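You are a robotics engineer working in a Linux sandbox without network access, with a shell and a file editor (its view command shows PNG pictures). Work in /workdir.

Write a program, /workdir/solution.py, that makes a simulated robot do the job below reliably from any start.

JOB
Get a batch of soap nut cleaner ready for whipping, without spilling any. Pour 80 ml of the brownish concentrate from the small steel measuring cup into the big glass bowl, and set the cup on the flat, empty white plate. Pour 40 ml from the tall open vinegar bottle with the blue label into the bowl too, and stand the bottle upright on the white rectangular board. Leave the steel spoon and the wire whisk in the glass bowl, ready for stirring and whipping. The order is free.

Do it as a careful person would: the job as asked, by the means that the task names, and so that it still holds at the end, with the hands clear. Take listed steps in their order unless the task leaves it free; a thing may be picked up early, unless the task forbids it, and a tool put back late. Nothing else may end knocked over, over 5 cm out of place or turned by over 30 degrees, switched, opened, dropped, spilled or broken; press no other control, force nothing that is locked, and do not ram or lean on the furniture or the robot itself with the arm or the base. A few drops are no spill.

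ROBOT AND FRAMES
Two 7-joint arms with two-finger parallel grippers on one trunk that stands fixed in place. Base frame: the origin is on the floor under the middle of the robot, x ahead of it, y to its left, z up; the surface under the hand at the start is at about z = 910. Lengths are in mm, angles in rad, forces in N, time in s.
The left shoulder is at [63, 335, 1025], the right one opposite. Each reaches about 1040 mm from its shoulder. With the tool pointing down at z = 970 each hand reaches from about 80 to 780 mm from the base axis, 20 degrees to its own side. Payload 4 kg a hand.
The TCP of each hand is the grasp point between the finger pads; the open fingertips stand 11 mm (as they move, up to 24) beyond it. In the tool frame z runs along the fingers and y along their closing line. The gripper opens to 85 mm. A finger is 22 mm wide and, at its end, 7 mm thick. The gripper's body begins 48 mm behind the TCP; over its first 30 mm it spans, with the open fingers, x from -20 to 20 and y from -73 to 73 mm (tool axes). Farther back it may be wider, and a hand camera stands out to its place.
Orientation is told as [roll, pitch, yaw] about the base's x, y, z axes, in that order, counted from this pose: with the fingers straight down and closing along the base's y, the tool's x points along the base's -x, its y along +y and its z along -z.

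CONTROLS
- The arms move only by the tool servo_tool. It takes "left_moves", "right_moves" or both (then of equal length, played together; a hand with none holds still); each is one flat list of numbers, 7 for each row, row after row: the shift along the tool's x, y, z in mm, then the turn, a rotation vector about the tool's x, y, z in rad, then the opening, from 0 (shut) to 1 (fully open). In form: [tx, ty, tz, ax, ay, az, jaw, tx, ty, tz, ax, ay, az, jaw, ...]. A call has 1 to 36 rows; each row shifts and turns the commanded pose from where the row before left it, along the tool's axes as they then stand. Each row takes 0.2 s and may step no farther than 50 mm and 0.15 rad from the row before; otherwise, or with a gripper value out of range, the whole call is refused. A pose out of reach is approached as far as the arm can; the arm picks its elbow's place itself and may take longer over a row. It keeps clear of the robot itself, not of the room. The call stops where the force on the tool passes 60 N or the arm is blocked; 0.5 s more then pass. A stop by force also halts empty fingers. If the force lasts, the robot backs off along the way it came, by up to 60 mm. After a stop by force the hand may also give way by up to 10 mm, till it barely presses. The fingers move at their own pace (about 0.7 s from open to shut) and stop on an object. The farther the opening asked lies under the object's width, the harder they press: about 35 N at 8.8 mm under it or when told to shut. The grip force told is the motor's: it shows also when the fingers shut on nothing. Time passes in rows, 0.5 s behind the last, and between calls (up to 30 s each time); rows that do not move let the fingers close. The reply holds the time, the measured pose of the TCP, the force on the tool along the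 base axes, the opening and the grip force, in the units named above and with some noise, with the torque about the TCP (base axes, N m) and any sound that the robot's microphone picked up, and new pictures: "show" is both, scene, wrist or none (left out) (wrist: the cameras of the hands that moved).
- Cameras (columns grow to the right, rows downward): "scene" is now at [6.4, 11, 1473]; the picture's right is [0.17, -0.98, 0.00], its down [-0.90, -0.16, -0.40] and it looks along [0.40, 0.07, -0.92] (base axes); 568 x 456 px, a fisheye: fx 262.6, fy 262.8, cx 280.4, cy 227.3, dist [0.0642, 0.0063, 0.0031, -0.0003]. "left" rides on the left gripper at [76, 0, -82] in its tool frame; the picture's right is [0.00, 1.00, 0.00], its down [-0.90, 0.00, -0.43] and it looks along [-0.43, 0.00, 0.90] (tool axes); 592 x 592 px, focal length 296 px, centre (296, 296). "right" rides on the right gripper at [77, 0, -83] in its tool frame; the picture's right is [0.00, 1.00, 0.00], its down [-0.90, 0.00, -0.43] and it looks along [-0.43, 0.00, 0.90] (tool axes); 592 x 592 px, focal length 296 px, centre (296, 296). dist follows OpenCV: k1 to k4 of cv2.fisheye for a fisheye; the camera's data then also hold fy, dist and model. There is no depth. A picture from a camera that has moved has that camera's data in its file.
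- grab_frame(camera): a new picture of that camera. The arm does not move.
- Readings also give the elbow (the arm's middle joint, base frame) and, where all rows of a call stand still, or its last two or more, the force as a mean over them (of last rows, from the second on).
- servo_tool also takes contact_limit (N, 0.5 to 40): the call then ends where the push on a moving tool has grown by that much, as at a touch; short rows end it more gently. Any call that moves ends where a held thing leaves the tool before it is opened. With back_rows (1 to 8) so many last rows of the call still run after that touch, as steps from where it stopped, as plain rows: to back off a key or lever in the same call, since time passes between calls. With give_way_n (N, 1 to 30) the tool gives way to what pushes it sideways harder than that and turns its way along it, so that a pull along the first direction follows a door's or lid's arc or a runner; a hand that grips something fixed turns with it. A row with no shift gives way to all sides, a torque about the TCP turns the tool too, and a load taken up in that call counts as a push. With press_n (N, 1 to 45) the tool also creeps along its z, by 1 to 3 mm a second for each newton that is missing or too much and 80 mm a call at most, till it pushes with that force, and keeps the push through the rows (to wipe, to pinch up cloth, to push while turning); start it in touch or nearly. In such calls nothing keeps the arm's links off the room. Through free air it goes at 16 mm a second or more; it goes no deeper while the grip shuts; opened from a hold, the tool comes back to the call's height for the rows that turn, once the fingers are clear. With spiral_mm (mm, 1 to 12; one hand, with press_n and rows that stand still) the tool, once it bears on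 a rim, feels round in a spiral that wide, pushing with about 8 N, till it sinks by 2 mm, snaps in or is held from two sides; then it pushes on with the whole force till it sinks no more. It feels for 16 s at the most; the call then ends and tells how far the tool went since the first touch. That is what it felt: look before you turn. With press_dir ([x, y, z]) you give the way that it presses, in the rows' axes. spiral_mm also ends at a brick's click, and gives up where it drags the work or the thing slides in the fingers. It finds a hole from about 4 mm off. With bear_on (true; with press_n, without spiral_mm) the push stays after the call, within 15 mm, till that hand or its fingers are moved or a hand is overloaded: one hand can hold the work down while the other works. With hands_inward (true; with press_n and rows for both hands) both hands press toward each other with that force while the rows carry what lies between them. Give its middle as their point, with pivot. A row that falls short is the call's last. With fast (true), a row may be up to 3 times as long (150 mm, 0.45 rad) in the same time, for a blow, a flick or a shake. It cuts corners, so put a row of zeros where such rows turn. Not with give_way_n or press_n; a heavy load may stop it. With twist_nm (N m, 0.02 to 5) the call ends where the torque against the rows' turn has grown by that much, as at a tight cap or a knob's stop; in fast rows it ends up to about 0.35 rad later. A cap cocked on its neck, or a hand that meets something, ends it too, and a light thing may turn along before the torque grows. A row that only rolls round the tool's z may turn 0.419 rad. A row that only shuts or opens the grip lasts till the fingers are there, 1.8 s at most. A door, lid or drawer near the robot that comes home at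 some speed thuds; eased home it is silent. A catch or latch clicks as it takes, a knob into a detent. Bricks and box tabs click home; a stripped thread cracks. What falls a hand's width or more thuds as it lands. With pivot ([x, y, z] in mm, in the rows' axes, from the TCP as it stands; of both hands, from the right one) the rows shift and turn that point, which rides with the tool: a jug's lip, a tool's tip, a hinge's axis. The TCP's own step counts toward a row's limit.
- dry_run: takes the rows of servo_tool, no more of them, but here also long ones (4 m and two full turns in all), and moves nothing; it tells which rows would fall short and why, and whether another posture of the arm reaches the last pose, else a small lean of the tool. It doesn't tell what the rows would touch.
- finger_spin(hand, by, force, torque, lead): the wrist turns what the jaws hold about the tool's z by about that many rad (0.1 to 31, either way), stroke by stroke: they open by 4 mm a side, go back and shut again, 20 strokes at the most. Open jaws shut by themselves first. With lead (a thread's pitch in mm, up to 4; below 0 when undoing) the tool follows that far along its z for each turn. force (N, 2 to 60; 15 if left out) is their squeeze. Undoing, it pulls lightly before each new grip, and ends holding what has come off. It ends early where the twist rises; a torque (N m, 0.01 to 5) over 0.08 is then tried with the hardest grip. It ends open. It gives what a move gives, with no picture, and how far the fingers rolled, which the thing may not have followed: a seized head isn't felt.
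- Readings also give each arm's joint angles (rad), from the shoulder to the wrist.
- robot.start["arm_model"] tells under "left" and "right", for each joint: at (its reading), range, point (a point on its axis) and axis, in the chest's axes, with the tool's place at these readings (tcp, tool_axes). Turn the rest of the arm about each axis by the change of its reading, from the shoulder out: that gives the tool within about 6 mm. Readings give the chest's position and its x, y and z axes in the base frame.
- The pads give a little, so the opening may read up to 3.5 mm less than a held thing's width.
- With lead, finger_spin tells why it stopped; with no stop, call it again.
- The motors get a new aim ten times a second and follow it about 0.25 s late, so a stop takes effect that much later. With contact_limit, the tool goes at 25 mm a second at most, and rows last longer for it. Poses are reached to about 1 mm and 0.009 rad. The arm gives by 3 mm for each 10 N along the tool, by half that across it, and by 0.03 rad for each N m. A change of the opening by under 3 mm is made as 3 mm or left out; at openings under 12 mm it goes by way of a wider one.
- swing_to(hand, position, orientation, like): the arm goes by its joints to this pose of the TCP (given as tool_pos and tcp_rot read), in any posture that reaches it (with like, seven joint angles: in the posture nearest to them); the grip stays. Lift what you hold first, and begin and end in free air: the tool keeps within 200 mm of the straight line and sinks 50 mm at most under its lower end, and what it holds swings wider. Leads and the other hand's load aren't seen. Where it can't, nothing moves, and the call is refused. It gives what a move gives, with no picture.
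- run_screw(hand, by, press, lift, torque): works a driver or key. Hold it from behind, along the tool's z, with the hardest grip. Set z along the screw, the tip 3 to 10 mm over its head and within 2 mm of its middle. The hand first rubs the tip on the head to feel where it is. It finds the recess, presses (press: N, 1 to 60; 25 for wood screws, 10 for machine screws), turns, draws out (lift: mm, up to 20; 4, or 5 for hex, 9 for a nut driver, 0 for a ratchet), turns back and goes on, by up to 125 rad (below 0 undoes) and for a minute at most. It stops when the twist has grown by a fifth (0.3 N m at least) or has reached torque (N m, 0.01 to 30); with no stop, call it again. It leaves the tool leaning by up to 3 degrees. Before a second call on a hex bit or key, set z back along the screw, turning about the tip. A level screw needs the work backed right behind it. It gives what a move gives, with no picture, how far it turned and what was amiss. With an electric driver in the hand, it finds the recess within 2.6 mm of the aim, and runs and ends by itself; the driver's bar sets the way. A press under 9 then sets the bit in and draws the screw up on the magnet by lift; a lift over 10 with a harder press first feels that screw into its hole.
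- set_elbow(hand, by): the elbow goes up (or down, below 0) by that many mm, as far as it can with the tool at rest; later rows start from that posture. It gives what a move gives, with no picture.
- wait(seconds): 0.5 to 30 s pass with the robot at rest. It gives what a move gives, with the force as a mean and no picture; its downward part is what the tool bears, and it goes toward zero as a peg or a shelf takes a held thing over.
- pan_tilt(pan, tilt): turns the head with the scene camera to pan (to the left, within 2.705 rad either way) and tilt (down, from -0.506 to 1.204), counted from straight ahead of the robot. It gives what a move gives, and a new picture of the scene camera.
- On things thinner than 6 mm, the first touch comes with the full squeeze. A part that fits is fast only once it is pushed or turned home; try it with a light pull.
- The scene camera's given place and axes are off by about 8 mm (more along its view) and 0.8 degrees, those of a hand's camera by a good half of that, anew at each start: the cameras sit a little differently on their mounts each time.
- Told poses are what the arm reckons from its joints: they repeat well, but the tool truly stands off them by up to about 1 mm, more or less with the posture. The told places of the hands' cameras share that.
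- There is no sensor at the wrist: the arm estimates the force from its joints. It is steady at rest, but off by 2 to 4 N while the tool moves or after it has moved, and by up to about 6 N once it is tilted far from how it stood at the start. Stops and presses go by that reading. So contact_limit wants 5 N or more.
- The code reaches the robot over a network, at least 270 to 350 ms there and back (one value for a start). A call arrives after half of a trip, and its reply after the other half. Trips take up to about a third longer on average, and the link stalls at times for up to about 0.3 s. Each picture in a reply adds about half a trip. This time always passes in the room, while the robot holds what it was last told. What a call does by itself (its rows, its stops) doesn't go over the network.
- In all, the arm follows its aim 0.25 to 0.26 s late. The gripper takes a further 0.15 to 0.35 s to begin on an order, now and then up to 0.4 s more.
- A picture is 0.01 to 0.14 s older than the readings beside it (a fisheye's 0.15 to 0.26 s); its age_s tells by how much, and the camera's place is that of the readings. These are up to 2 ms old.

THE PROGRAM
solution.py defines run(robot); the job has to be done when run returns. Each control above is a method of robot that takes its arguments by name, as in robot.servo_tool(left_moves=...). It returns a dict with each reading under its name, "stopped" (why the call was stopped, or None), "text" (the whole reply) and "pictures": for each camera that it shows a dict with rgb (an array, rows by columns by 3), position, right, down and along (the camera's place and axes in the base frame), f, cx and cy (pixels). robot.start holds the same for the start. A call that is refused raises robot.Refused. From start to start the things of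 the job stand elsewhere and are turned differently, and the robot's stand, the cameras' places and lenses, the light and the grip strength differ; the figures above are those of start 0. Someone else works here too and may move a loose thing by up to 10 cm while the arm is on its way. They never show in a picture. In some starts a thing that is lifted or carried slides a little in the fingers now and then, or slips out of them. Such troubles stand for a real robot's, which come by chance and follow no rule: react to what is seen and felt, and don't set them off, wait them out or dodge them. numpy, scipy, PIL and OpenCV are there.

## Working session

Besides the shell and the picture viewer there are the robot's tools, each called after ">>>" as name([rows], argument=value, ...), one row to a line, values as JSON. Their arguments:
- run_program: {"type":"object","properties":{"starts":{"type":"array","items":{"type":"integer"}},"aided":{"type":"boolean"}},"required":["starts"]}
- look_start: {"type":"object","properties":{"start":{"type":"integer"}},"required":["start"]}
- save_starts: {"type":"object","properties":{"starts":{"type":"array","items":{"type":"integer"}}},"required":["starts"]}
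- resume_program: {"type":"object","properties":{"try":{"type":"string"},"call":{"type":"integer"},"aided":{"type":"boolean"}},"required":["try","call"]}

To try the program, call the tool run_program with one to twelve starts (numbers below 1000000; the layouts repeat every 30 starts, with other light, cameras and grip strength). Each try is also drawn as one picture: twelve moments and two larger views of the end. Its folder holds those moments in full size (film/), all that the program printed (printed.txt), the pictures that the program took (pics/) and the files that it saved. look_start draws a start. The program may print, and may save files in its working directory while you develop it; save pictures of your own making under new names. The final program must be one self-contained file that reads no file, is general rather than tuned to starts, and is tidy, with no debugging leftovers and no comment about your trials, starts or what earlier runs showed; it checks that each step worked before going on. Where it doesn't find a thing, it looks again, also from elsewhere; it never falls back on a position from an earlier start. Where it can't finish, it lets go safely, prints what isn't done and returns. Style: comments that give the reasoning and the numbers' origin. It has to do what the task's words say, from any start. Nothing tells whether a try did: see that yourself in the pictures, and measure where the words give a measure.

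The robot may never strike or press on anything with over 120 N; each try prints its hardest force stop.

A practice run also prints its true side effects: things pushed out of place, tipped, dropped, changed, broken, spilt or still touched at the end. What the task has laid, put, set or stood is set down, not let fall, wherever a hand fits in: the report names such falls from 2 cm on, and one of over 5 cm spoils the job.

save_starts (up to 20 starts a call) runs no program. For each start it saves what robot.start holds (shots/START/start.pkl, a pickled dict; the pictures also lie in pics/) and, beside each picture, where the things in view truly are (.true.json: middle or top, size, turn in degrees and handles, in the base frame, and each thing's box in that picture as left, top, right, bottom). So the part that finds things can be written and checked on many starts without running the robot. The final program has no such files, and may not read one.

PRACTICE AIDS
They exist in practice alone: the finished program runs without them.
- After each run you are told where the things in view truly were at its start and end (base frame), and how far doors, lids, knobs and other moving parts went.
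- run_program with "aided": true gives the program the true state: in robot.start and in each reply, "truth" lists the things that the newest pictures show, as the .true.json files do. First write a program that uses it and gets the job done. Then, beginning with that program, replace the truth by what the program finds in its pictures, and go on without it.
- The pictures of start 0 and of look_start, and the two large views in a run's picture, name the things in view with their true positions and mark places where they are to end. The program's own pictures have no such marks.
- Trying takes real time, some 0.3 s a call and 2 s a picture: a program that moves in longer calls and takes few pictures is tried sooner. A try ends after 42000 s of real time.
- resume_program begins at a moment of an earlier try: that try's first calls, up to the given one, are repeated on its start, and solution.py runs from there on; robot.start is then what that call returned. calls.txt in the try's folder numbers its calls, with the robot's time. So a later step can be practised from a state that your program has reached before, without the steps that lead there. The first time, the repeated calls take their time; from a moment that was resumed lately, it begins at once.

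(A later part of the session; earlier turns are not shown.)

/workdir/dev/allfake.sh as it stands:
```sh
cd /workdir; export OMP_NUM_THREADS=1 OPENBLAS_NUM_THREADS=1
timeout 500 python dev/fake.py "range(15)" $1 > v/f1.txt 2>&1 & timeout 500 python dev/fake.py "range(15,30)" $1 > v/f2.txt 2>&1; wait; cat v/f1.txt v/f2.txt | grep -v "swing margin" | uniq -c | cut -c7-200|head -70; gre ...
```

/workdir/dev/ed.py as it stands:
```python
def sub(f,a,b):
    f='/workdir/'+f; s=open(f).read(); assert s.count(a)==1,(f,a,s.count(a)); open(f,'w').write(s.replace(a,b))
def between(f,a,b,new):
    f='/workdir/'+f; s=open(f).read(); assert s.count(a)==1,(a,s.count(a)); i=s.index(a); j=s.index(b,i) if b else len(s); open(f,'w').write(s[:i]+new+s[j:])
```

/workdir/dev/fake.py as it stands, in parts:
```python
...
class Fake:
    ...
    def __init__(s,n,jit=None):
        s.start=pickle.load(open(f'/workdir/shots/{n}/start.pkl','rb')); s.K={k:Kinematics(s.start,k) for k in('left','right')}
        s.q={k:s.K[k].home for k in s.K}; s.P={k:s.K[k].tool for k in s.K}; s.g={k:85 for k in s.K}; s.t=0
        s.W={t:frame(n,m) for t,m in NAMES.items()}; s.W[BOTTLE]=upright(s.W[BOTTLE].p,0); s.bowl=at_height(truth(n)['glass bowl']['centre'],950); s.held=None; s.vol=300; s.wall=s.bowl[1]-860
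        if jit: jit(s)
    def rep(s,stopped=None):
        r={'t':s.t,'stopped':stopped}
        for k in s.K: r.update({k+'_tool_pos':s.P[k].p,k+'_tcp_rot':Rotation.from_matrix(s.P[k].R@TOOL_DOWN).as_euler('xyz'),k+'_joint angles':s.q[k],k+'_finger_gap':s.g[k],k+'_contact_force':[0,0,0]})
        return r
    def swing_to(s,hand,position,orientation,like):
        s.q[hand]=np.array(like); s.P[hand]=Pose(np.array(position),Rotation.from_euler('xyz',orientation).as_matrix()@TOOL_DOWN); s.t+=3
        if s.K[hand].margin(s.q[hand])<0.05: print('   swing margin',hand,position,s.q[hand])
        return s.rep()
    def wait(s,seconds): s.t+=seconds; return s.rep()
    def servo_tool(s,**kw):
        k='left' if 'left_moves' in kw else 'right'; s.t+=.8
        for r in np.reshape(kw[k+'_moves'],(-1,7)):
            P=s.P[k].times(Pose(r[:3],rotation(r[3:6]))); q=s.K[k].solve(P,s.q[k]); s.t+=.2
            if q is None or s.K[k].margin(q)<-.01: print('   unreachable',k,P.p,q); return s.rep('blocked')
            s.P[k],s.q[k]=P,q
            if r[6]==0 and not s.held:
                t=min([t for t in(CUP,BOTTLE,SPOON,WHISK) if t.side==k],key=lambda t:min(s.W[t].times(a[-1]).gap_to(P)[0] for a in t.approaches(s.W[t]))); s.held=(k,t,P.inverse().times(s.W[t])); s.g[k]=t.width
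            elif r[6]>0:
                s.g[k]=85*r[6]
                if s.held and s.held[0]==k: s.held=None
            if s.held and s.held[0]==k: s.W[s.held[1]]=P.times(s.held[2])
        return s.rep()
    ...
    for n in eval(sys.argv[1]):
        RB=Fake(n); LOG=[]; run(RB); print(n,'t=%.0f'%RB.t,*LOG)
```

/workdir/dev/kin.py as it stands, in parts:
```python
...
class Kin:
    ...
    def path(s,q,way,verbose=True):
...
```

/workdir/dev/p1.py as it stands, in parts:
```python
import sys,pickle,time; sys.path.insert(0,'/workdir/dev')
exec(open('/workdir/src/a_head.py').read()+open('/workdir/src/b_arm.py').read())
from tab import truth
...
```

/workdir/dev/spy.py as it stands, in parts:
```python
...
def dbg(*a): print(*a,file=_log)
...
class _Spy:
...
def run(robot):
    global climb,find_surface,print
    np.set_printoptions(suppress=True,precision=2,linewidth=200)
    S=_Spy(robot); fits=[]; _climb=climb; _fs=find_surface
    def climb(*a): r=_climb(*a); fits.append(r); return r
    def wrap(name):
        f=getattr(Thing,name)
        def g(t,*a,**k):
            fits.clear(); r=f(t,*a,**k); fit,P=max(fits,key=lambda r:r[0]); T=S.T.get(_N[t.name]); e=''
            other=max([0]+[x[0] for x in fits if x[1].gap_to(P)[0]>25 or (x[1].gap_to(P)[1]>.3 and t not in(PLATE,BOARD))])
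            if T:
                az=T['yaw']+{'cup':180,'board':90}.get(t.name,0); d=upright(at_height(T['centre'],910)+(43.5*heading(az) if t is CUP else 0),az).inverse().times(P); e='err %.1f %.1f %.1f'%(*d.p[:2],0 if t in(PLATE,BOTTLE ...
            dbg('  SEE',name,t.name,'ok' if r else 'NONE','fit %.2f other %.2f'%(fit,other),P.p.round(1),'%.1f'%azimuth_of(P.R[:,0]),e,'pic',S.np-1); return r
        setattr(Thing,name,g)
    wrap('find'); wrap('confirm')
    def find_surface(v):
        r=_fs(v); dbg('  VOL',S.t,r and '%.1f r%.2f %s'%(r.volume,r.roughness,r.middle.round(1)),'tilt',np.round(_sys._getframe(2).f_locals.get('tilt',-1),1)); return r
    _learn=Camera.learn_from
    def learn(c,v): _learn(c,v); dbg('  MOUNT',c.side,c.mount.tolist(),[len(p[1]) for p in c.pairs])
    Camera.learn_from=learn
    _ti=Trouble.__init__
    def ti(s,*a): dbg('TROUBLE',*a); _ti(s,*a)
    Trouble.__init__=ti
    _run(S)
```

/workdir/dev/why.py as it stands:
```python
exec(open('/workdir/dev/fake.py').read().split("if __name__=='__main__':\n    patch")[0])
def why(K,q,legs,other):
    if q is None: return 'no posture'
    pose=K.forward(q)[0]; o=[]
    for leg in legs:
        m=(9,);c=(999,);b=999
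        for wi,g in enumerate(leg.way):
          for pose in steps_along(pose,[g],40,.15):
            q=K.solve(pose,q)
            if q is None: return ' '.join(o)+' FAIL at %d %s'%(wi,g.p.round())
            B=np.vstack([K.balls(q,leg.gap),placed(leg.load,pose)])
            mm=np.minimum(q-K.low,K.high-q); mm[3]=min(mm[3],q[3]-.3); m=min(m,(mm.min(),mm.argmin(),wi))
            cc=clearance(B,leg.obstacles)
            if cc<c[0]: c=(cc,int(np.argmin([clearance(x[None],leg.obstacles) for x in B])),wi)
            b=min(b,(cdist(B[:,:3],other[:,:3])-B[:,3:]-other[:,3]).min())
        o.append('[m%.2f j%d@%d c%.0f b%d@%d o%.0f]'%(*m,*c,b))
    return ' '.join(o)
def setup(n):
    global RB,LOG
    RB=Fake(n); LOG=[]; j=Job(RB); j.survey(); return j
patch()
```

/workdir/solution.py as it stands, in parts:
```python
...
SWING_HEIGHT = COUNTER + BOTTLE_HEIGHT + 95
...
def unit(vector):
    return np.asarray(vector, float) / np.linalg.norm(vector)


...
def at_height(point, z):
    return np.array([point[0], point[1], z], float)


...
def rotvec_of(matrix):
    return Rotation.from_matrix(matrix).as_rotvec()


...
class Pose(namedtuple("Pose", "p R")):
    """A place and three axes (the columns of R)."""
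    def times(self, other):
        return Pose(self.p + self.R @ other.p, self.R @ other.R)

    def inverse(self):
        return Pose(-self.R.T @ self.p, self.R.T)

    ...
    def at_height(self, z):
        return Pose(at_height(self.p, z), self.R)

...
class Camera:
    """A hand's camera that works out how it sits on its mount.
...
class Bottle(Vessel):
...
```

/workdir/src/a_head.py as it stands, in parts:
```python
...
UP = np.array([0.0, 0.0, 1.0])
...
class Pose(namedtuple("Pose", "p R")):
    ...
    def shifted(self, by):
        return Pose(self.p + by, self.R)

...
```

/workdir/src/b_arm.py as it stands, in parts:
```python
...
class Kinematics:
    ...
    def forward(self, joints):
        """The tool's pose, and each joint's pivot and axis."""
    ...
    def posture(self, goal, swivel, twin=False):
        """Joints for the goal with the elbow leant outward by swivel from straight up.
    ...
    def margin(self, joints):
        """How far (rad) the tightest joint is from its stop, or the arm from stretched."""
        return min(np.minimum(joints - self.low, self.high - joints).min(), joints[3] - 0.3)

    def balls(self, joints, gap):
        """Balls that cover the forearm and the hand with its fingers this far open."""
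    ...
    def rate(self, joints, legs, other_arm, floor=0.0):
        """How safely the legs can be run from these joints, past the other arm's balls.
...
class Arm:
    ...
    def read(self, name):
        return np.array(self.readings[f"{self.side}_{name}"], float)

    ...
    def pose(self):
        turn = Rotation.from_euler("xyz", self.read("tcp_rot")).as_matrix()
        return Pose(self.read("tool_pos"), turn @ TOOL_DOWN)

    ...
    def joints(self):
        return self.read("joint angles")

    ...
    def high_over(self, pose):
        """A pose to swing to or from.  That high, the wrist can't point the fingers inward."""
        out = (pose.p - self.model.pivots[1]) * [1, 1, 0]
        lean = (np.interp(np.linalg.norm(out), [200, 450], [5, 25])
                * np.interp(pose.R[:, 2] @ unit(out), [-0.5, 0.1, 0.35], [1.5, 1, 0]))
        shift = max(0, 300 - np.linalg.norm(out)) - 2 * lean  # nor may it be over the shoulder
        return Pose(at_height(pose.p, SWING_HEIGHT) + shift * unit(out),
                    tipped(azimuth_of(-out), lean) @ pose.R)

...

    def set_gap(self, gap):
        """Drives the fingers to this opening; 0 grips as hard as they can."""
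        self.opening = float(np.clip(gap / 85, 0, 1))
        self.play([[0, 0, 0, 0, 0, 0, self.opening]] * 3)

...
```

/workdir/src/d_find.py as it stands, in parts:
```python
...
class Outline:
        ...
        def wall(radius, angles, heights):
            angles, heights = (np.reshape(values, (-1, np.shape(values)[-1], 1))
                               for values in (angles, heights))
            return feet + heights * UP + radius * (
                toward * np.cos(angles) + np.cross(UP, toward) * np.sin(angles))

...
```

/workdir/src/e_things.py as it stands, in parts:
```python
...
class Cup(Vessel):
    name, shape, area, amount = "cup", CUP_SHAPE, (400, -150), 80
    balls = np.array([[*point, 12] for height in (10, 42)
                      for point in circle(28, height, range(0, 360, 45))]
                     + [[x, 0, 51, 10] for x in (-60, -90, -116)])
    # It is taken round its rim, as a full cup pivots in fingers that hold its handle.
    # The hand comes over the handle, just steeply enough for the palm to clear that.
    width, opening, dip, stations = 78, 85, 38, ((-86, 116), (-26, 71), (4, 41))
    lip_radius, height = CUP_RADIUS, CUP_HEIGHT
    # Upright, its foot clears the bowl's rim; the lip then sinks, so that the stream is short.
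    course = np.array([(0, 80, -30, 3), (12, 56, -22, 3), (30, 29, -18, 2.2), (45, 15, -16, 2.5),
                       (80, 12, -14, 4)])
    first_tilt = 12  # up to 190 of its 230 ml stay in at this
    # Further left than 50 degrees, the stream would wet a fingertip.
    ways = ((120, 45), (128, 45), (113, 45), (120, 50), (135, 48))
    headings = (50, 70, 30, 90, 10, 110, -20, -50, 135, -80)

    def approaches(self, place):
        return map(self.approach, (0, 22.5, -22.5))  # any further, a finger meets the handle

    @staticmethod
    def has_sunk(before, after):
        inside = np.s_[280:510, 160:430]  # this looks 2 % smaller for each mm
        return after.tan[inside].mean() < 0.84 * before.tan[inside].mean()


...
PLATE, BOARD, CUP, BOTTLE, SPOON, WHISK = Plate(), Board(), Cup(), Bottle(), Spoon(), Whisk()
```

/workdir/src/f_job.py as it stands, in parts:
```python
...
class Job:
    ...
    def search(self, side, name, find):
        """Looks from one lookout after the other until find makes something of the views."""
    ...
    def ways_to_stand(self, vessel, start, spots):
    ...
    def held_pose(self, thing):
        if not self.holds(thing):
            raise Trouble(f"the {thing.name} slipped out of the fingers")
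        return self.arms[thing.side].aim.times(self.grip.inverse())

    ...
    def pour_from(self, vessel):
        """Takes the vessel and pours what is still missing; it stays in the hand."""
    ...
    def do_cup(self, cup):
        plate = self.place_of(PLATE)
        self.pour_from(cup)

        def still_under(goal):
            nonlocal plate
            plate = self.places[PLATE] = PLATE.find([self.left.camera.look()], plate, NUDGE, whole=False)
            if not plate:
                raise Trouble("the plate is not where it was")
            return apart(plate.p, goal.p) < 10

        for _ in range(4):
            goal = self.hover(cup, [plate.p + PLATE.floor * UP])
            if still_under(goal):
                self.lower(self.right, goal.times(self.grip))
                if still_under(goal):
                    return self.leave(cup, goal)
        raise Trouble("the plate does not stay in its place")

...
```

```bash
cd /workdir && cat > dev/h1.py <<'EOF'
exec(open('/workdir/dev/why.py').read())
_p=print
for n in eval(sys.argv[1]):
    j=setup(n); j.pour_from(CUP)
    plate=j.places[PLATE]; o=j.left.model.balls(j.left.joints,85)
    _p('LAYOUT',n,'plate',plate.p.round(),'wall',round(j.wall),'d',round(plate.p[1]-j.wall),'q',j.right.joints.round(1))
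    for i,(goal,legs) in enumerate(j.ways_to_stand(CUP,j.held_pose(CUP),[plate.p+6*UP])):
        if i<10: _p('  ',CUP.headings[i%10],why(j.right.model,j.right.joints,legs,o))
EOF
python dev/h1.py "[0,3,10,19,23,26]" | grep -v Poured
```

```text
LAYOUT 0 plate [ 317. -391.  910.] wall -760 d 369 q [-0.2  1.  -1.2  0.9  0.2  1.   0.9]
   50 [m0.25 j3@2 c26 b28@1 o161] [m0.18 j3@0 c37 b18@0 o624] [m0.18 j3@0 c37 b18@0 o628]
   70 [m0.45 j3@2 c2 b18@2 o161] [m0.39 j3@0 c-11 b18@0 o630] [m0.39 j3@0 c-16 b23@2 o641]
   30 [m0.05 j3@2 c26 b28@1 o161] [m-0.04 j3@0 c105 b18@0 o607] [m-0.04 j3@0 c105 b18@0 o611]
   90 [m0.54 j5@1 c-26 b18@2 o161] [m0.58 j3@0 c-37 b18@0 o621] [m0.40 j5@2 c-37 b18@0 o625]
   10 [m-0.13 j3@2 c26 b28@1 o161] [m-0.25 j3@0 c194 b18@0 o590] [m-0.25 j3@0 c194 b18@0 o595]
   110 [m0.30 j5@1 c-32 b18@2 o161] [m0.48 j5@0 c-42 b18@0 o604] [m0.16 j5@2 c-42 b18@0 o608]
   -20 [m-0.44 j0@2 c26 b29@1 o161] [m-0.66 j0@0 c110 b18@0 o573] [m-0.66 j0@0 c110 b18@0 o574]
   -50 [m-1.08 j2@2 c26 b29@1 o161] [m-1.74 j2@0 c66 b18@0 o500] [m-1.74 j2@0 c39 b23@2 o490]
   135 [m0.04 j5@1 c-12 b18@2 o161] [m0.21 j5@0 c-20 b18@0 o585] [m-0.10 j5@2 c-20 b18@0 o589]
   -80 [m0.27 j3@2 c26 b27@1 o161] [m0.20 j3@0 c149 b23@0 o388] [m0.20 j3@0 c114 b23@2 o327]
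LAYOUT 3 plate [ 350. -280.  910.] wall -760 d 480 q [-0.2  1.  -1.2  0.9  0.2  1.   0.9]
   50 [m0.06 j3@2 c26 b30@1 o161] [m-0.03 j3@0 c48 b18@0 o512] [m-0.03 j3@0 c48 b18@0 o516]
   70 [m0.27 j3@2 c14 b18@2 o161] [m0.20 j3@0 c0 b18@0 o523] [m0.20 j3@0 c0 b18@0 o528]
   30 [m-0.12 j3@2 c26 b30@1 o161] [m-0.24 j3@0 c137 b18@0 o495] [m-0.24 j3@0 c137 b18@0 o500]
   90 [m0.48 j3@2 c-8 b18@2 o161] [m0.42 j3@0 c-18 b18@0 o507] [m0.42 j3@0 c-18 b18@0 o512]
   10 [m-0.22 j3@2 c26 b30@1 o161] [m-0.38 j3@0 c203 b21@0 o478] [m-0.38 j3@0 c202 b23@2 o483]
   110 [m0.57 j5@1 c-3 b18@2 o161] [m0.63 j3@0 c-11 b18@0 o491] [m0.44 j5@2 c-12 b18@1 o496]
   -20 [m-1.04 j2@2 c26 b24@1 o161] [m-1.30 j2@0 c6 b19@0 o460] [m-1.30 j2@0 c6 b19@0 o462]
   -50 [m0.25 j3@2 c26 b26@1 o161] [m0.19 j3@0 c83 b23@0 o397] [m0.19 j3@0 c6 b23@2 o395]
   135 [m0.25 j5@1 c26 b28@1 o161] [m0.44 j5@0 c28 b18@0 o471] [m0.11 j5@2 c28 b18@0 o477]
   -80 [m0.42 j5@1 c26 b29@1 o161] [m0.49 j3@0 c56 b18@0 o283] [m0.45 j5@2 c42 b18@2 o229]
LAYOUT 10 plate [ 400. -335.  910.] wall -710 d 375 q [-0.   1.  -1.1  0.8  0.2  1.   0.8]
   50 [m0.25 j3@2 c-5 b18@2 o156] [m0.18 j3@0 c-24 b18@0 o605] [m0.18 j3@0 c-24 b18@0 o609]
   70 [m0.48 j3@2 c-46 b18@2 o156] [m0.42 j3@0 c-60 b18@0 o614] [m0.42 j3@0 c-60 b18@0 o624]
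   30 [m0.04 j3@2 c26 b28@1 o156] [m-0.05 j3@0 c43 b18@0 o588] [m-0.05 j3@0 c43 b18@0 o592]
   90 [m0.48 j3@0 c-60 b18@2 o156] [m0.66 j3@0 c-71 b18@0 o607] [m0.56 j5@2 c-71 b18@0 o611]
   10 [m-0.11 j3@2 c26 b28@1 o156] [m-0.23 j3@0 c183 b18@0 o572] [m-0.23 j3@0 c183 b18@0 o576]
   110 [m0.40 j5@1 c-50 b18@2 o156] [m0.59 j5@0 c-59 b18@0 o590] [m0.26 j5@2 c-59 b18@0 o594]
   -20 [m-0.06 j3@2 c26 b28@1 o156] [m-0.17 j3@0 c20 b18@0 o555] [m-0.17 j3@0 c20 b18@0 o554]
   -50 [m0.19 j3@2 c26 b28@1 o156] [m0.12 j3@0 c100 b18@0 o474] [m0.12 j3@0 c69 b22@2 o460]
   135 [m0.06 j5@1 c-9 b18@2 o156] [m0.25 j5@0 c-17 b18@0 o570] [m-0.09 j5@2 c-17 b18@0 o575]
   -80 [m0.48 j3@0 c6 b18@2 o156] [m0.47 j3@0 c4 b18@0 o365] [m0.47 j3@0 c-21 b18@2 o300]
LAYOUT 19 plate [ 261. -343.  910.] wall -710 d 367 q [-0.   0.8 -0.8  1.1 -0.2  0.9  1.1]
   50 [m0.09 j3@2 c26 b24@1 o161] [m0.00 j3@0 c87 b18@0 o628] [m0.00 j3@0 c39 b23@2 o632]
   70 [m0.25 j3@2 c26 b24@1 o161] [m0.19 j3@0 c51 b18@0 o636] [m0.19 j3@0 c-18 b23@2 o645]
   30 [m-0.07 j3@2 c26 b25@1 o161] [m-0.18 j3@0 c147 b18@0 o611] [m-0.18 j3@0 c127 b23@2 o615]
   90 [m0.41 j3@2 c26 b24@1 o161] [m0.35 j3@0 c23 b18@0 o624] [m0.35 j3@0 c-38 b23@2 o628]
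   10 [m-0.20 j3@2 c26 b31@1 o161] [m-0.35 j3@0 c222 b0@0 o595] [m-0.35 j3@0 c222 b0@0 o599]
   110 [m0.38 j5@1 c26 b24@1 o161] [m0.50 j3@0 c4 b18@0 o608] [m0.35 j5@2 c-18 b23@2 o612]
   -20 [m-0.43 j0@2 c26 b25@1 o161] [m-0.50 j2@0 c108 b21@0 o577] [m-0.50 j2@0 c101 b23@2 o578]
   -50 [m0.02 j3@2 c-46 b20@2 o161] [m-0.07 j3@0 c-52 b20@0 o505] [m-0.07 j3@0 c-54 b22@2 o496]
   135 [m0.20 j5@1 c20 b18@2 o161] [m0.47 j5@0 c4 b18@0 o589] [m0.16 j5@2 c4 b18@0 o593]
   -80 [m0.25 j3@2 c26 b30@1 o161] [m0.18 j3@0 c14 b23@0 o393] [m0.18 j3@0 c-4 b23@1 o333]
LAYOUT 23 plate [ 319. -437.  910.] wall -760 d 323 q [-0.2  1.  -1.2  0.9  0.2  1.   0.9]
   50 [m0.37 j3@2 c26 b30@1 o161] [m0.31 j3@0 c32 b18@0 o664] [m0.31 j3@0 c-5 b23@2 o668]
   70 [m0.57 j3@2 c-2 b18@2 o161] [m0.52 j3@0 c-14 b18@0 o670] [m0.52 j3@0 c-62 b23@2 o682]
   30 [m0.16 j3@2 c26 b30@1 o161] [m0.09 j3@0 c95 b18@0 o647] [m0.09 j3@0 c83 b23@2 o651]
   90 [m0.42 j5@1 c-30 b18@2 o161] [m0.59 j5@0 c-40 b18@0 o664] [m0.27 j5@2 c-82 b23@2 o668]
   10 [m-0.03 j3@2 c26 b24@1 o161] [m-0.14 j3@0 c174 b18@0 o631] [m-0.14 j3@0 c174 b18@0 o635]
   110 [m0.18 j5@1 c-37 b18@2 o161] [m0.35 j5@0 c-46 b18@0 o647] [m0.04 j5@2 c-62 b23@2 o651]
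   -20 [m-0.29 j0@2 c26 b29@1 o161] [m-0.39 j3@0 c175 b18@0 o613] [m-0.39 j3@0 c161 b21@2 o614]
   -50 [m-1.09 j0@2 c-4 b18@2 o161] [m-1.43 j0@0 c-72 b18@0 o480] [m-1.43 j0@0 c-72 b18@0 o480]
   135 [m-0.08 j5@1 c-20 b18@2 o161] [m0.09 j5@0 c-29 b18@0 o628] [m-0.22 j5@2 c-29 b18@0 o632]
   -80 [m0.21 j3@2 c26 b24@1 o161] [m0.14 j3@0 c206 b23@0 o425] [m0.14 j3@0 c150 b23@2 o360]
LAYOUT 26 plate [ 325. -333.  910.] wall -710 d 377 q [ 0.   0.9 -0.8  0.8 -0.1  1.   1.1]
   50 [m0.13 j3@2 c26 b24@1 o161] [m0.05 j3@0 c50 b18@0 o613] [m0.05 j3@0 c49 b23@2 o617]
   70 [m0.33 j3@2 c26 b30@1 o161] [m0.26 j3@0 c26 b18@0 o620] [m0.26 j3@0 c-8 b23@2 o631]
   30 [m-0.07 j3@2 c26 b24@1 o161] [m-0.17 j3@0 c75 b18@0 o596] [m-0.17 j3@0 c75 b18@0 o600]
   90 [m0.52 j3@2 c26 b30@1 o161] [m0.46 j3@0 c4 b18@0 o611] [m0.46 j3@0 c-28 b23@2 o615]
   10 [m-0.21 j3@2 c26 b24@1 o161] [m-0.37 j3@0 c149 b18@0 o580] [m-0.37 j3@0 c149 b18@0 o584]
   110 [m0.42 j5@1 c12 b18@2 o161] [m0.64 j3@0 c-5 b18@0 o594] [m0.35 j5@2 c-8 b23@2 o599]
   -20 [m-0.63 j2@2 c26 b24@1 o161] [m-0.95 j2@0 c49 b18@0 o562] [m-0.95 j2@0 c49 b18@0 o563]
   -50 [m0.10 j3@2 c26 b25@1 o161] [m0.02 j3@0 c92 b23@0 o488] [m0.02 j3@0 c4 b23@2 o478]
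   135 [m0.18 j5@1 c21 b18@2 o161] [m0.42 j5@0 c9 b18@0 o575] [m0.10 j5@2 c9 b18@0 o579]
   -80 [m0.36 j3@2 c-33 b18@2 o161] [m0.30 j3@0 c-57 b18@0 o377] [m0.30 j3@0 c-57 b18@0 o316]
```

View /workdir/start0/pics/000_scene.png

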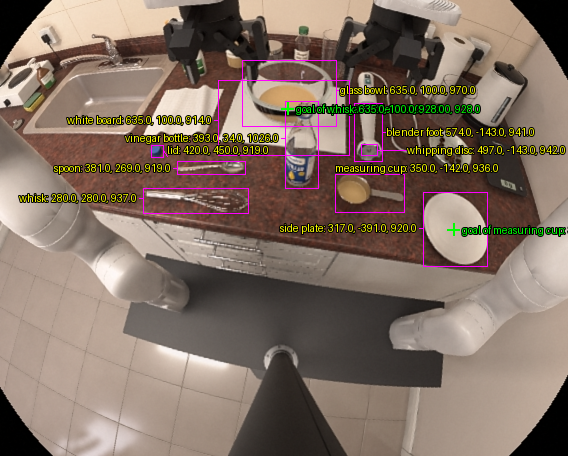

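```bash
cd /workdir && cat > dev/h2.py <<'EOF'
exec(open('/workdir/dev/why.py').read())
j=setup(0); K=j.right.model; print(K.low,K.high, np.linalg.norm(K.tool.p-K.pivots[5]))
import glob
mx=[]
for f in glob.glob('/workdir/runs/00[89]*/log.txt'):
    for l in open(f):
        m=re.search(r' (left|right) \[([^\]]*)\] q\[([^\]]*)\]',l)
        if m: mx.append((float(m.group(3).split()[3]),m.group(1),m.group(2),m.group(3),f.split('/')[-2],l.split()[4]))
for x in sorted(mx)[::-1][:12]: print(x)
EOF
python dev/h2.py; grep -n "set_elbow" -r dev runs/*/calls.txt | head -3
```

```text
[-3.05 -2.2  -3.05  0.03 -3.05 -2.04 -3.05] [3.05 2.2  3.05 2.53 3.05 2.04 3.05] 309.50027463638867
(2.4, 'right', '303.0 -171.7 960.8', '-1.2 0.4 -1.2 2.4 -0.6 0.7 2.1', '008_start1', 'let_go')
(2.4, 'right', '302.7 -171.6 960.6', '-1.2 0.4 -1.2 2.4 -0.6 0.7 2.1', '008_start1', 'let_go')
(2.4, 'right', '301.4 -171.4 960.2', '-2.4 -0.4 -1.8 2.4 -1.0 1.5 2.8', '008_start1', 'close_in<take')
(2.4, 'right', '301.3 -171.4 960.3', '-2.4 -0.4 -1.8 2.4 -1.0 1.5 2.8', '008_start1', 'take<empty_out')
(2.4, 'right', '300.9 -171.1 960.5', '-2.4 -0.4 -1.8 2.4 -1.0 1.5 2.8', '008_start1', 'let_go')
(2.4, 'right', '300.9 -171.1 959.7', '-2.4 -0.4 -1.8 2.4 -1.0 1.5 2.8', '008_start1', 'let_go')
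(2.4, 'right', '300.4 -170.8 959.8', '-1.3 0.7 -1.5 2.4 -0.1 0.6 1.4', '008_start1', 'let_go')
(2.4, 'right', '300.3 -171.8 960.4', '-1.3 0.7 -1.5 2.4 -0.1 0.6 1.4', '008_start1', 'let_go')
(2.4, 'right', '300.1 -171.5 960.3', '-2.4 -0.4 -1.9 2.4 -1.0 1.5 2.7', '008_start1', 'close_in<take')
(2.4, 'right', '300.0 -171.5 960.5', '-2.4 -0.4 -1.9 2.4 -1.0 1.5 2.7', '008_start1', 'take<empty_out')
(2.4, 'right', '299.7 -171.6 959.5', '-1.3 0.8 -1.6 2.4 0.2 0.6 1.2', '008_start1', 'take<empty_out')
(2.4, 'right', '299.7 -171.6 959.4', '-1.3 0.8 -1.6 2.4 0.2 0.6 1.2', '008_start1', 'close_in<take')
```

```bash
cd /workdir && python - <<'EOF'
import sys; sys.path.insert(0,'dev')
from ed import *
sub('src/b_arm.py','''        return min(np.minimum(joints - self.low, self.high - joints).min(), joints[3] - 0.3)
''','''        room = np.minimum(joints - self.low, self.high - joints)
        room[3] *= 2.5  # the elbow's bend follows from the pose alone, so it needs less
        return min(room.min(), joints[3] - 0.3)
''')
EOF
cat > dev/h1.py <<'EOF'
exec(open('/workdir/dev/why.py').read())
_p=print
Cup.headings=(20,30,40,50,60,70,80,90,110)
for n in eval(sys.argv[1]):
    j=setup(n); j.pour_from(CUP); K=j.right.model
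    plate=j.places[PLATE]; o=j.left.model.balls(j.left.joints,85)
    out=[]
    for sw in (None,25,0):
        q=j.right.joints if sw is None else K.posture(j.right.aim,sw)
        r=[]
        for i,(goal,legs) in enumerate(j.ways_to_stand(CUP,j.held_pose(CUP),[plate.p+6*UP])):
            w=legs[2].way; legs[2]=legs[2]._replace(way=[w[0],w[1],w[1].shifted(60*UP)])
            if i<len(CUP.headings): r.append(K.rate(q,legs,o))
        out.append(''.join('.' if x<=0.05 else str(min(9,int(x*10))) for x in r))
    _p(n,plate.p[:2].round(),'d',round(plate.p[1]-j.wall),*out, K.forward(j.right.joints)[1][3].round(), K.forward(K.posture(j.right.aim,0))[1][3].round())
EOF
python dev/h1.py "range(30)" | grep -v Poured
```

```text
0 [ 317. -391.] d 369 ..696.... ..4999997 ..2888862 [ 408. -394. 1252.] [ 346. -269. 1327.]
1 [ 287. -455.] d 305 1999..... .899..... .555..... [ 382. -421. 1280.] [ 305. -273. 1362.]
2 [ 364. -453.] d 257 49....... 395...... 095...... [ 414. -339. 1252.] [ 360. -241. 1306.]
3 [ 350. -280.] d 480 ....7.... ....69999 ....49998 [ 408. -394. 1252.] [ 346. -269. 1327.]
4 [ 370. -446.] d 364 399999734 199999993 .9999963. [ 401. -434. 1249.] [ 342. -294. 1335.]
5 [ 300. -280.] d 480 .....0... .....7999 .....5887 [ 382. -421. 1280.] [ 305. -273. 1362.]
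6 [ 400. -280.] d 480 ...690..2 ...599999 ...399997 [ 433. -349. 1218.] [ 392. -264. 1274.]
7 [ 353. -438.] d 372 .99999834 .89999994 .6999964. [ 401. -434. 1248.] [ 342. -294. 1335.]
8 [ 372. -445.] d 365 399999734 199999993 .9999964. [ 401. -434. 1249.] [ 342. -294. 1335.]
9 [ 296. -468.] d 292 4996..... 2996..... .776..... [ 409. -394. 1252.] [ 346. -269. 1327.]
10 [ 400. -335.] d 375 ..3...... ..4999999 ..2999995 [ 414. -339. 1251.] [ 360. -242. 1306.]
11 [ 369. -416.] d 344 .699..... .599992.5 .399992.1 [ 433. -349. 1218.] [ 392. -265. 1275.]
12 [ 327. -443.] d 367 .99999941 .79999984 .5999853. [ 401. -434. 1249.] [ 342. -294. 1335.]
13 [ 365. -478.] d 282 999...... 899...... 699...... [ 433. -349. 1218.] [ 392. -265. 1275.]
14 [ 340. -364.] d 346 ..2999305 ..1999309 ...899303 [ 357. -340. 1323.] [ 311. -249. 1353.]
15 [ 312. -341.] d 419 ...49.... ...299999 ....77884 [ 382. -421. 1280.] [ 305. -273. 1362.]
16 [ 283. -395.] d 365 ..599.... ..3999996 ..0445552 [ 382. -421. 1281.] [ 305. -273. 1362.]
17 [ 283. -356.] d 404 ...49.... ...399998 ...055554 [ 382. -421. 1280.] [ 305. -273. 1362.]
18 [ 337. -464.] d 296 5999..... 3999..... 1999..... [ 409. -394. 1252.] [ 347. -269. 1327.]
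19 [ 261. -343.] d 367 ....89999 ....69999 ....23444 [ 357. -340. 1323.] [ 311. -249. 1353.]
20 [ 265. -430.] d 380 .4999997. .29999984 ..3333331 [ 373. -462. 1274.] [ 301. -297. 1368.]
21 [ 269. -550.] d 260 997...... 997...... 776...... [ 373. -462. 1274.] [ 301. -297. 1368.]
22 [ 353. -399.] d 361 .199..... ..9999996 ..7999862 [ 433. -350. 1218.] [ 392. -265. 1275.]
23 [ 319. -437.] d 323 .7994.... .5999.... .3888.... [ 409. -394. 1252.] [ 346. -269. 1327.]
24 [ 372. -477.] d 283 9990..... 8990..... 6990..... [ 433. -349. 1218.] [ 392. -264. 1275.]
25 [ 355. -375.] d 385 ..691.... ..5999998 ..2999973 [ 409. -394. 1252.] [ 347. -269. 1327.]
26 [ 325. -333.] d 377 ...39992. ...299999 ....99995 [ 393. -327. 1282.] [ 352. -243. 1315.]
27 [ 347. -425.] d 335 .699..... .49994..4 .29994..1 [ 433. -350. 1218.] [ 392. -265. 1275.]
28 [ 406. -412.] d 298 08....... .999..... .799..... [ 415. -339. 1251.] [ 360. -242. 1306.]
29 [ 309. -442.] d 368 .8999993. .69999984 .4777753. [ 373. -462. 1274.] [ 301. -297. 1368.]
```

```bash
cd /workdir && sed -i 's/^            w=legs\[2\].*$//; s/for sw in (None,25,0)/for sw in (35,22,12)/' dev/h1.py && python dev/h1.py "range(30)" | grep -v Poured | cut -c1-60; grep -h "SEE" runs/009_*/log.txt | tail -30; grep -h "SEE find cup" runs/008_*/log.txt | tail -30
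```

```text
0 [ 317. -391.] d 369 ..695.... ..495.... ..395.... [ 408. -
1 [ 287. -455.] d 305 189...... .89...... .79...... [ 382. -
2 [ 364. -453.] d 257 49....... 29....... 19....... [ 414. -
3 [ 350. -280.] d 480 ....79999 ....69999 ....59999 [ 408. -
4 [ 370. -446.] d 364 39992.... 19992.... 09992.... [ 401. -
5 [ 300. -280.] d 480 .....8999 .....6999 .....5999 [ 382. -
6 [ 400. -280.] d 480 ...699999 ...599999 ...499999 [ 433. -
7 [ 353. -438.] d 372 .9997.... .8997.... .7997.... [ 401. -
8 [ 372. -445.] d 365 29992.... 19992.... 09992.... [ 401. -
9 [ 296. -468.] d 292 393...... 293...... 193...... [ 409. -
10 [ 400. -335.] d 375 ..599.... ..499.... ..399.... [ 414. 
11 [ 369. -416.] d 344 .699..... .499..... .499..... [ 433. 
12 [ 327. -443.] d 367 .8994.... .7994.... .6994.... [ 401. 
13 [ 365. -478.] d 282 99....... 89....... 79....... [ 433. 
14 [ 340. -364.] d 346 ..29..... ..09..... ...9..... [ 357. 
15 [ 312. -341.] d 419 ...499999 ...299999 ...199996 [ 382. 
16 [ 283. -395.] d 365 ..592.... ..292.... ..182.... [ 382. 
17 [ 283. -356.] d 404 ...4992.9 ...2992.8 ...1892.6 [ 382. 
18 [ 337. -464.] d 296 595...... 296...... 196...... [ 409. 
19 [ 261. -343.] d 367 ....4.... ....4.... ....4.... [ 357. 
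20 [ 265. -430.] d 380 .4999.... .2999.... .1778.... [ 373. 
21 [ 269. -550.] d 260 99....... 99....... 99....... [ 373. 
22 [ 353. -399.] d 361 .199..... ..99..... ..89..... [ 433. 
23 [ 319. -437.] d 323 .79...... .59...... .49...... [ 409. 
24 [ 372. -477.] d 283 99....... 89....... 79....... [ 433. 
25 [ 355. -375.] d 385 ..699.... ..499.... ..399.... [ 409. 
26 [ 325. -333.] d 377 ...39.... ...29.... ...19.... [ 393. 
27 [ 347. -425.] d 335 .694..... .494..... .394..... [ 433. 
28 [ 406. -412.] d 298 097...... .97...... .77...... [ 415. 
29 [ 309. -442.] d 368 .8994.... .6994.... .5994.... [ 373. 
  SEE find cup ok fit 0.72 other 0.50 [351.  -99.7 910. ] 89.1 err -1.2 -1.0 -0.9 pic 6
  SEE find cup ok fit 0.71 other 0.62 [350.5 -98.7 910. ] 89.7 err -0.2 -0.5 -0.3 pic 8
  SEE find cup ok fit 0.69 other 0.63 [351.5 -99.  910. ] 89.3 err 0.5 -1.5 -0.7 pic 116
  SEE find cup ok fit 0.67 other 0.61 [352.2 -99.  910. ] 88.6 err 0.5 -0.5 -0.4 pic 124
  SEE find cup ok fit 0.78 other 0.54 [299.5 -99.  910. ] 90.3 err -0.5 0.5 0.3 pic 6
  SEE find cup ok fit 0.74 other 0.61 [300.8 -98.5 910. ] 89.7 err 0.0 -0.8 -0.3 pic 8
  SEE find cup ok fit 0.69 other 0.60 [302.5 -99.2 910. ] 88.7 err -0.7 -0.7 -0.3 pic 112
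  SEE find cup ok fit 0.67 other 0.61 [304.3 -99.3 910. ] 87.7 err -0.7 -1.8 -0.3 pic 117
  SEE find cup ok fit 0.80 other 0.53 [ 401.5 -100.2  910. ] 89.1 err -1.7 -1.5 -0.9 pic 6
  SEE find cup ok fit 0.73 other 0.62 [401. -98. 910.] 89.3 err 0.5 -1.0 -0.7 pic 8
  SEE find cup ok fit 0.82 other 0.51 [400.8 -49.2 910. ] 89.4 err -0.7 -0.8 -0.6 pic 6
  SEE find cup ok fit 0.70 other 0.61 [400.5 -49.  910. ] 89.4 err -0.5 -0.5 -0.6 pic 8
  SEE find cup ok fit 0.75 other 0.57 [ 300.7 -150.2  910. ] 89.4 err -1.7 -0.7 -0.6 pic 6
  SEE find cup ok fit 0.71 other 0.64 [ 301.5 -150.8  910. ] 89.0 err -2.3 -1.5 -1.0 pic 8
  SEE find cup ok fit 0.70 other 0.53 [ 299.7 -149.7  910. ] 90.6 err -1.2 0.3 0.6 pic 6
  SEE find cup ok fit 0.69 other 0.63 [ 301.2 -149.2  910. ] 89.6 err -0.7 -1.2 -0.4 pic 8
  SEE find cup ok fit 0.67 other 0.60 [ 301.3 -150.2  910. ] 89.7 err -0.7 -1.3 -0.3 pic 118
  SEE find cup ok fit 0.69 other 0.61 [ 302.2 -149.5  910. ] 89.0 err -1.0 -1.5 -0.0 pic 123
  SEE find cup ok fit 0.66 other 0.58 [ 300.  -100.7  910. ] 89.6 err -2.2 0.0 -0.4 pic 6
  SEE find cup ok fit 0.67 other 0.61 [300.3 -98.7 910. ] 89.0 err -0.2 -0.3 -1.0 pic 8
  SEE find cup ok fit 0.75 other 0.50 [ 351. -151.  910.] 89.0 err -2.5 -1.0 -1.0 pic 6
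  SEE find cup ok fit 0.68 other 0.62 [ 351.2 -150.2  910. ] 88.9 err -1.7 -1.2 -1.1 pic 8grep: runs/009_*/log.txt: No such file or directory
```

```bash
cd /workdir && python - <<'EOF'
import sys; sys.path.insert(0,'dev')
from ed import *
sub('src/b_arm.py','''    def set_gap(self, gap):
''','''    def raise_elbow(self):
        """A pour leaves the elbow hanging outward, from where it would fold toward the wall."""
        joints = self.model.posture(self.aim, 28)
        if joints is not None:
            rise = self.model.forward(joints)[1][3, 2] - self.read("elbow")[2]
            if rise > 10:
                self.readings.update(self.robot.set_elbow(hand=self.side, by=float(rise)))

    def set_gap(self, gap):
''')
sub('src/f_job.py','''        self.pour_from(cup)
''','''        self.pour_from(cup)
        self.right.raise_elbow()
''')
sub('src/e_things.py','headings = (50, 70, 30, 90, 10, 110, -20, -50, 135, -80)','headings = (50, 40, 60, 30, 70, 20, 80, 100, 0, -50, -80)')
sub('src/e_things.py','ways = ((120, 45), (128, 45), (113, 45), (120, 50), (135, 48))','ways = ((128, 45), (120, 45), (113, 45), (124, 50), (135, 48))')
sub('dev/fake.py','''    def wait(s,seconds)''','''    def set_elbow(s,hand,by):
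        K=s.K[hand]; z=K.forward(s.q[hand])[1][3,2]+by
        s.q[hand]=min([K.posture(s.P[hand],w) for w in range(0,70,2)],key=lambda q:abs(K.forward(q)[1][3,2]-z)); return s.rep()
    def note(s,k,q,what):
        B=s.K[k].balls(q,85); o='left' if k=='right' else 'right'; O=s.K[o].balls(s.q[o],85)
        s.near['wall']=min(s.near.get('wall',(999,)),(round((B[:,1]-B[:,3]).min()-s.wall),what))
        s.near['arm']=min(s.near.get('arm',(999,)),(round((cdist(B[:,:3],O[:,:3])-B[:,3:]-O[:,3]).min()),what))
    def wait(s,seconds)''')
sub('dev/fake.py',"s.held=None; s.vol=300;","s.near={}; s.held=None; s.vol=300;")
sub('dev/fake.py',"k+'_finger_gap':s.g[k],","k+'_finger_gap':s.g[k],k+'_elbow':s.K[k].forward(s.q[k])[1][3],")
sub('dev/fake.py',"        s.q[hand]=np.array(like);","        for q in np.linspace(s.q[hand],like,12): s.note(hand,q,'swing')\n        if np.abs(s.q[hand]-like)[:6].max()>2.2: LOG.append('BIGSWING'+hand[0])\n        s.q[hand]=np.array(like);")
sub('dev/fake.py',"            s.P[k],s.q[k]=P,q\n","            s.P[k],s.q[k]=P,q; s.note(k,q,'row')\n")
sub('dev/fake.py',"print(n,'t=%.0f'%RB.t,*LOG)","print(n,'t=%.0f'%RB.t,*['%s%d%s'%(k,v[0],v[1][0]) for k,v in RB.near.items()],*LOG)")
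EOF
bash dev/allfake.sh
```

```text
1 0 t=243 wall43r arm36r BIGSWINGr c@50 b@65
1 1 t=245 wall15s arm36r BIGSWINGr hover-cup:1.00#2(0s) c@40 take-bottle:0.81#31(1s) hover-bottle:1.00#3(0s) b@80
1 2 t=246 wall28r arm28r BIGSWINGr BIGSWINGl take-cup:0.90#2(0s) pour-cup:0.59#10(0s) hover-cup:1.00#4(0s) c@30 b@65
1 3 t=248 wall34r arm36r BIGSWINGr hover-cup:0.66#3(0s) c@60 b@65
1 4 t=249 wall56r arm36r BIGSWINGr c@50 b@65
1 5 t=239 wall34r arm36r BIGSWINGr BIGSWINGl hover-cup:0.77#5(0s) c@70 b@65
1 6 t=244 wall53r arm36r BIGSWINGr hover-cup:0.99#3(0s) c@60 b@65 take-spoon:1.00#5(1s) do_utensil-spoon:1.00#5(0s)
1 7 t=243 wall64r arm36r BIGSWINGr c@50 b@65
1 8 t=246 wall57r arm36r BIGSWINGr c@50 b@65 take-spoon:0.95#2(0s) do_utensil-spoon:0.95#2(0s)
1 9 t=248 wall38s arm36r BIGSWINGr hover-cup:1.00#4(0s) c@30 b@65 take-spoon:0.94#2(0s) do_utensil-spoon:1.00#2(0s)
1 10 t=242 wall33r arm28r BIGSWINGr BIGSWINGl take-cup:0.88#2(0s) pour-cup:0.59#10(0s) c@50 b@65 take-spoon:0.72#9(1s) do_utensil-spoon:0.72#3(0s)
1 11 t=249 wall36r arm36r BIGSWINGr c@50 b@65 take-spoon:1.00#5(1s) do_utensil-spoon:1.00#5(0s)
1 12 t=246 wall59r arm36r BIGSWINGr c@50 b@65 take-spoon:0.96#2(0s) do_utensil-spoon:0.96#2(0s)
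1 13 t=242 wall52r arm36r BIGSWINGr hover-cup:0.99#4(0s) c@30 b@65 take-spoon:1.00#5(1s) do_utensil-spoon:1.00#5(0s)
1 14 t=249 wall24r arm36r BIGSWINGr c@50 b@65 take-spoon:0.72#2(0s) do_utensil-spoon:1.00#2(0s)
1 15 t=247 wall34r arm36r BIGSWINGr hover-cup:1.00#3(0s) c@60 take-bottle:0.81#11(0s) b@65 do_utensil-whisk:1.00#5(0s)
1 16 t=238 wall20r arm36r BIGSWINGr BIGSWINGl c@50 take-bottle:0.81#11(0s) b@65
1 17 t=246 wall30r arm36r BIGSWINGr BIGSWINGl hover-cup:1.00#3(0s) c@60 b@65 take-spoon:0.81#2(0s) do_utensil-spoon:0.94#2(0s)
1 18 t=245 wall43r arm36r BIGSWINGr BIGSWINGl hover-cup:1.00#4(0s) c@30 take-bottle:0.81#11(0s) b@65
1 19 t=247 wall-20r arm36r BIGSWINGr BIGSWINGl hover-cup:0.42#33(1s) c@60 take-bottle:0.81#31(1s) b@65
1 20 t=244 wall42r arm36r BIGSWINGr c@50 hover-bottle:1.00#3(0s) b@80
1 21 t=245 wall40r arm36r BIGSWINGr hover-cup:1.00#4(0s) c@30 b@65 do_utensil-whisk:0.63#6(0s)
1 22 t=241 wall52r arm36r BIGSWINGr c@50 b@65 take-spoon:0.88#5(0s) do_utensil-spoon:0.88#5(0s)
1 23 t=241 wall43r arm36r BIGSWINGr hover-cup:1.00#2(0s) c@40 b@65
1 24 t=244 wall53r arm36r BIGSWINGr BIGSWINGl hover-cup:0.99#4(0s) c@30 b@65 take-spoon:1.00#5(0s) do_utensil-spoon:1.00#5(0s)
1 25 t=242 wall43r arm36r BIGSWINGr c@50 take-bottle:0.81#11(0s) b@65
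1 26 t=250 wall24r arm36r BIGSWINGr hover-cup:1.00#3(0s) c@60 b@65 take-spoon:0.93#2(0s) do_utensil-spoon:1.00#2(0s)
1 27 t=249 wall53r arm36r BIGSWINGr BIGSWINGl hover-cup:1.00#2(0s) c@40 b@65 take-spoon:1.00#6(0s) do_utensil-spoon:1.00#6(0s)
1 28 t=247 wall31r arm28r BIGSWINGr BIGSWINGl take-cup:0.87#2(0s) pour-cup:0.59#10(0s) hover-cup:0.73#2(0s) c@40 b@65 take-spoon:0.66#2(0s) do_utensil-spoon:0.74#2(0s)
1 29 t=246 wall60r arm36r BIGSWINGr c@50 hover-bottle:1.00#3(0s) b@80 take-spoon:1.00#2(0s) do_utensil-spoon:1.00#2(0s) do_utensil-whisk:0.62#6(0s)
```

```bash
cd /workdir && python - <<'EOF'
import sys; sys.path.insert(0,'dev')
from ed import *
sub('src/b_arm.py','''        shift = max(0, 300 - np.linalg.norm(out)) - 2 * lean  # nor may it be over the shoulder
        return Pose(at_height(pose.p, SWING_HEIGHT) + shift * unit(out),
''','''        ahead = max(0, 300 - np.linalg.norm(out))  # nor may it be over the shoulder
        return Pose(at_height(pose.p, SWING_HEIGHT) + [ahead, 0, 0] - 2 * lean * unit(out),
''')
sub('dev/spy.py',"_sys._getframe(2).f_locals.get('tilt',-1)","_sys._getframe(3).f_locals.get('tilt',-1)")
sub('dev/spy.py',"global climb,find_surface,print","global climb,find_surface,print,hidden_area,find_wall")
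sub('dev/spy.py',"    _learn=Camera.learn_from\n","""    _ha,_fw,_gs,_cs,_bs=hidden_area,find_wall,Bottle.grip_seen,Cup.has_sunk,Bottle.has_sunk
    def hidden_area(*a): r=_ha(*a); dbg('  HIDDEN',round(r),'pic',S.np-1); return r
    def find_wall(*a): r=_fw(*a); dbg('  WALL',r); return r
    def gs(v,t,g): r=_gs(v,t,g); d=g.inverse().times(r); dbg('  GRIPSEEN',r is not g,'slide',(r.p-g.p).round(1),'pivot',np.degrees(rotvec_of(d.R)).round(1),'pic',S.np-1); return r
    def cs(a,b): r=_cs(a,b); i=np.s_[280:510,160:430]; dbg('  SUNK cup',r,'%.3f %.3f'%(a.tan[i].mean(),b.tan[i].mean())); return r
    def bs(a,b): r=_bs(a,b); i=np.s_[:200,230:360]; dbg('  SUNK bottle',r,'%.3f %.3f'%(a.blue[i].mean(),b.blue[i].mean())); return r
    Bottle.grip_seen,Cup.has_sunk,Bottle.has_sunk=staticmethod(gs),staticmethod(cs),staticmethod(bs)
    _learn=Camera.learn_from
""")
EOF
bash dev/allfake.sh | sed 's/BIGSWING.//g' | cut -c1-110; cat src/*.py dev/spy.py > solution.py; python -c "import solution"
```

```text
1 0 t=243 wall43r arm36r  c@50 b@65
1 1 t=245 wall34r arm36r  hover-cup:1.00#2(0s) c@40 take-bottle:0.81#31(1s) hover-bottle:1.00#3(0s) b@80
1 2 t=246 wall33r arm28r   take-cup:0.90#2(0s) pour-cup:0.59#10(0s) hover-cup:1.00#4(0s) c@30 b@65
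1 3 t=248 wall34r arm36r  hover-cup:0.66#3(0s) c@60 b@65
1 4 t=249 wall56r arm36r  c@50 b@65
1 5 t=239 wall34r arm36r   hover-cup:0.77#5(0s) c@70 b@65
1 6 t=244 wall53r arm36r  hover-cup:0.99#3(0s) c@60 b@65 take-spoon:1.00#5(1s) do_utensil-spoon:1.00#5(0s)
1 7 t=243 wall64r arm36r  c@50 b@65
1 8 t=246 wall57r arm36r  c@50 b@65 take-spoon:0.95#2(0s) do_utensil-spoon:0.95#2(0s)
1 9 t=248 wall43r arm36r  hover-cup:1.00#4(0s) c@30 b@65 take-spoon:0.94#2(0s) do_utensil-spoon:1.00#2(0s)
1 10 t=242 wall33r arm28r   take-cup:0.88#2(0s) pour-cup:0.59#10(0s) c@50 b@65 take-spoon:0.72#9(1s) do_utensi
1 11 t=249 wall36r arm36r  c@50 b@65 take-spoon:1.00#5(1s) do_utensil-spoon:1.00#5(0s)
1 12 t=246 wall59r arm36r  c@50 b@65 take-spoon:0.96#2(0s) do_utensil-spoon:0.96#2(0s)
1 13 t=242 wall52r arm36r  hover-cup:0.99#4(0s) c@30 b@65 take-spoon:1.00#5(0s) do_utensil-spoon:1.00#5(0s)
1 14 t=249 wall38r arm36r  c@50 b@65 take-spoon:0.72#2(0s) do_utensil-spoon:1.00#2(0s)
1 15 t=248 wall34r arm36r  hover-cup:1.00#3(0s) c@60 take-bottle:0.81#11(0s) b@65
1 16 t=239 wall34r arm36r   c@50 take-bottle:0.81#11(0s) b@65
1 17 t=246 wall34r arm36r   hover-cup:1.00#3(0s) c@60 b@65 take-spoon:0.69#2(0s) do_utensil-spoon:0.85#2(0s)
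1 18 t=245 wall43r arm36r   hover-cup:1.00#4(0s) c@30 take-bottle:0.81#11(0s) b@65
1 19 t=247 wall26r arm36r   hover-cup:0.42#33(1s) c@60 take-bottle:0.81#31(1s) b@65
1 20 t=244 wall61r arm36r  c@50 hover-bottle:1.00#3(0s) b@80
1 21 t=245 wall40r arm36r  hover-cup:1.00#4(0s) c@30 b@65
1 22 t=241 wall52r arm36r  c@50 b@65 take-spoon:0.88#5(0s) do_utensil-spoon:0.88#5(0s)
1 23 t=241 wall43r arm36r  hover-cup:1.00#2(0s) c@40 b@65
1 24 t=244 wall53r arm36r   hover-cup:0.99#4(0s) c@30 b@65 take-spoon:1.00#5(0s) do_utensil-spoon:1.00#5(0s)
1 25 t=242 wall43r arm36r  c@50 take-bottle:0.81#11(0s) b@65
1 26 t=250 wall36r arm36r  hover-cup:1.00#3(0s) c@60 b@65 take-spoon:0.93#2(0s) do_utensil-spoon:1.00#2(0s)
1 27 t=249 wall53r arm36r   hover-cup:1.00#2(0s) c@40 b@65 take-spoon:1.00#6(0s) do_utensil-spoon:1.00#6(0s)
1 28 t=247 wall31r arm28r   take-cup:0.87#2(0s) pour-cup:0.59#10(0s) hover-cup:0.73#2(0s) c@40 b@65 take-spoon
1 29 t=246 wall60r arm36r  c@50 hover-bottle:1.00#3(0s) b@80 take-spoon:0.97#2(0s) do_utensil-spoon:1.00#2(0s)
```

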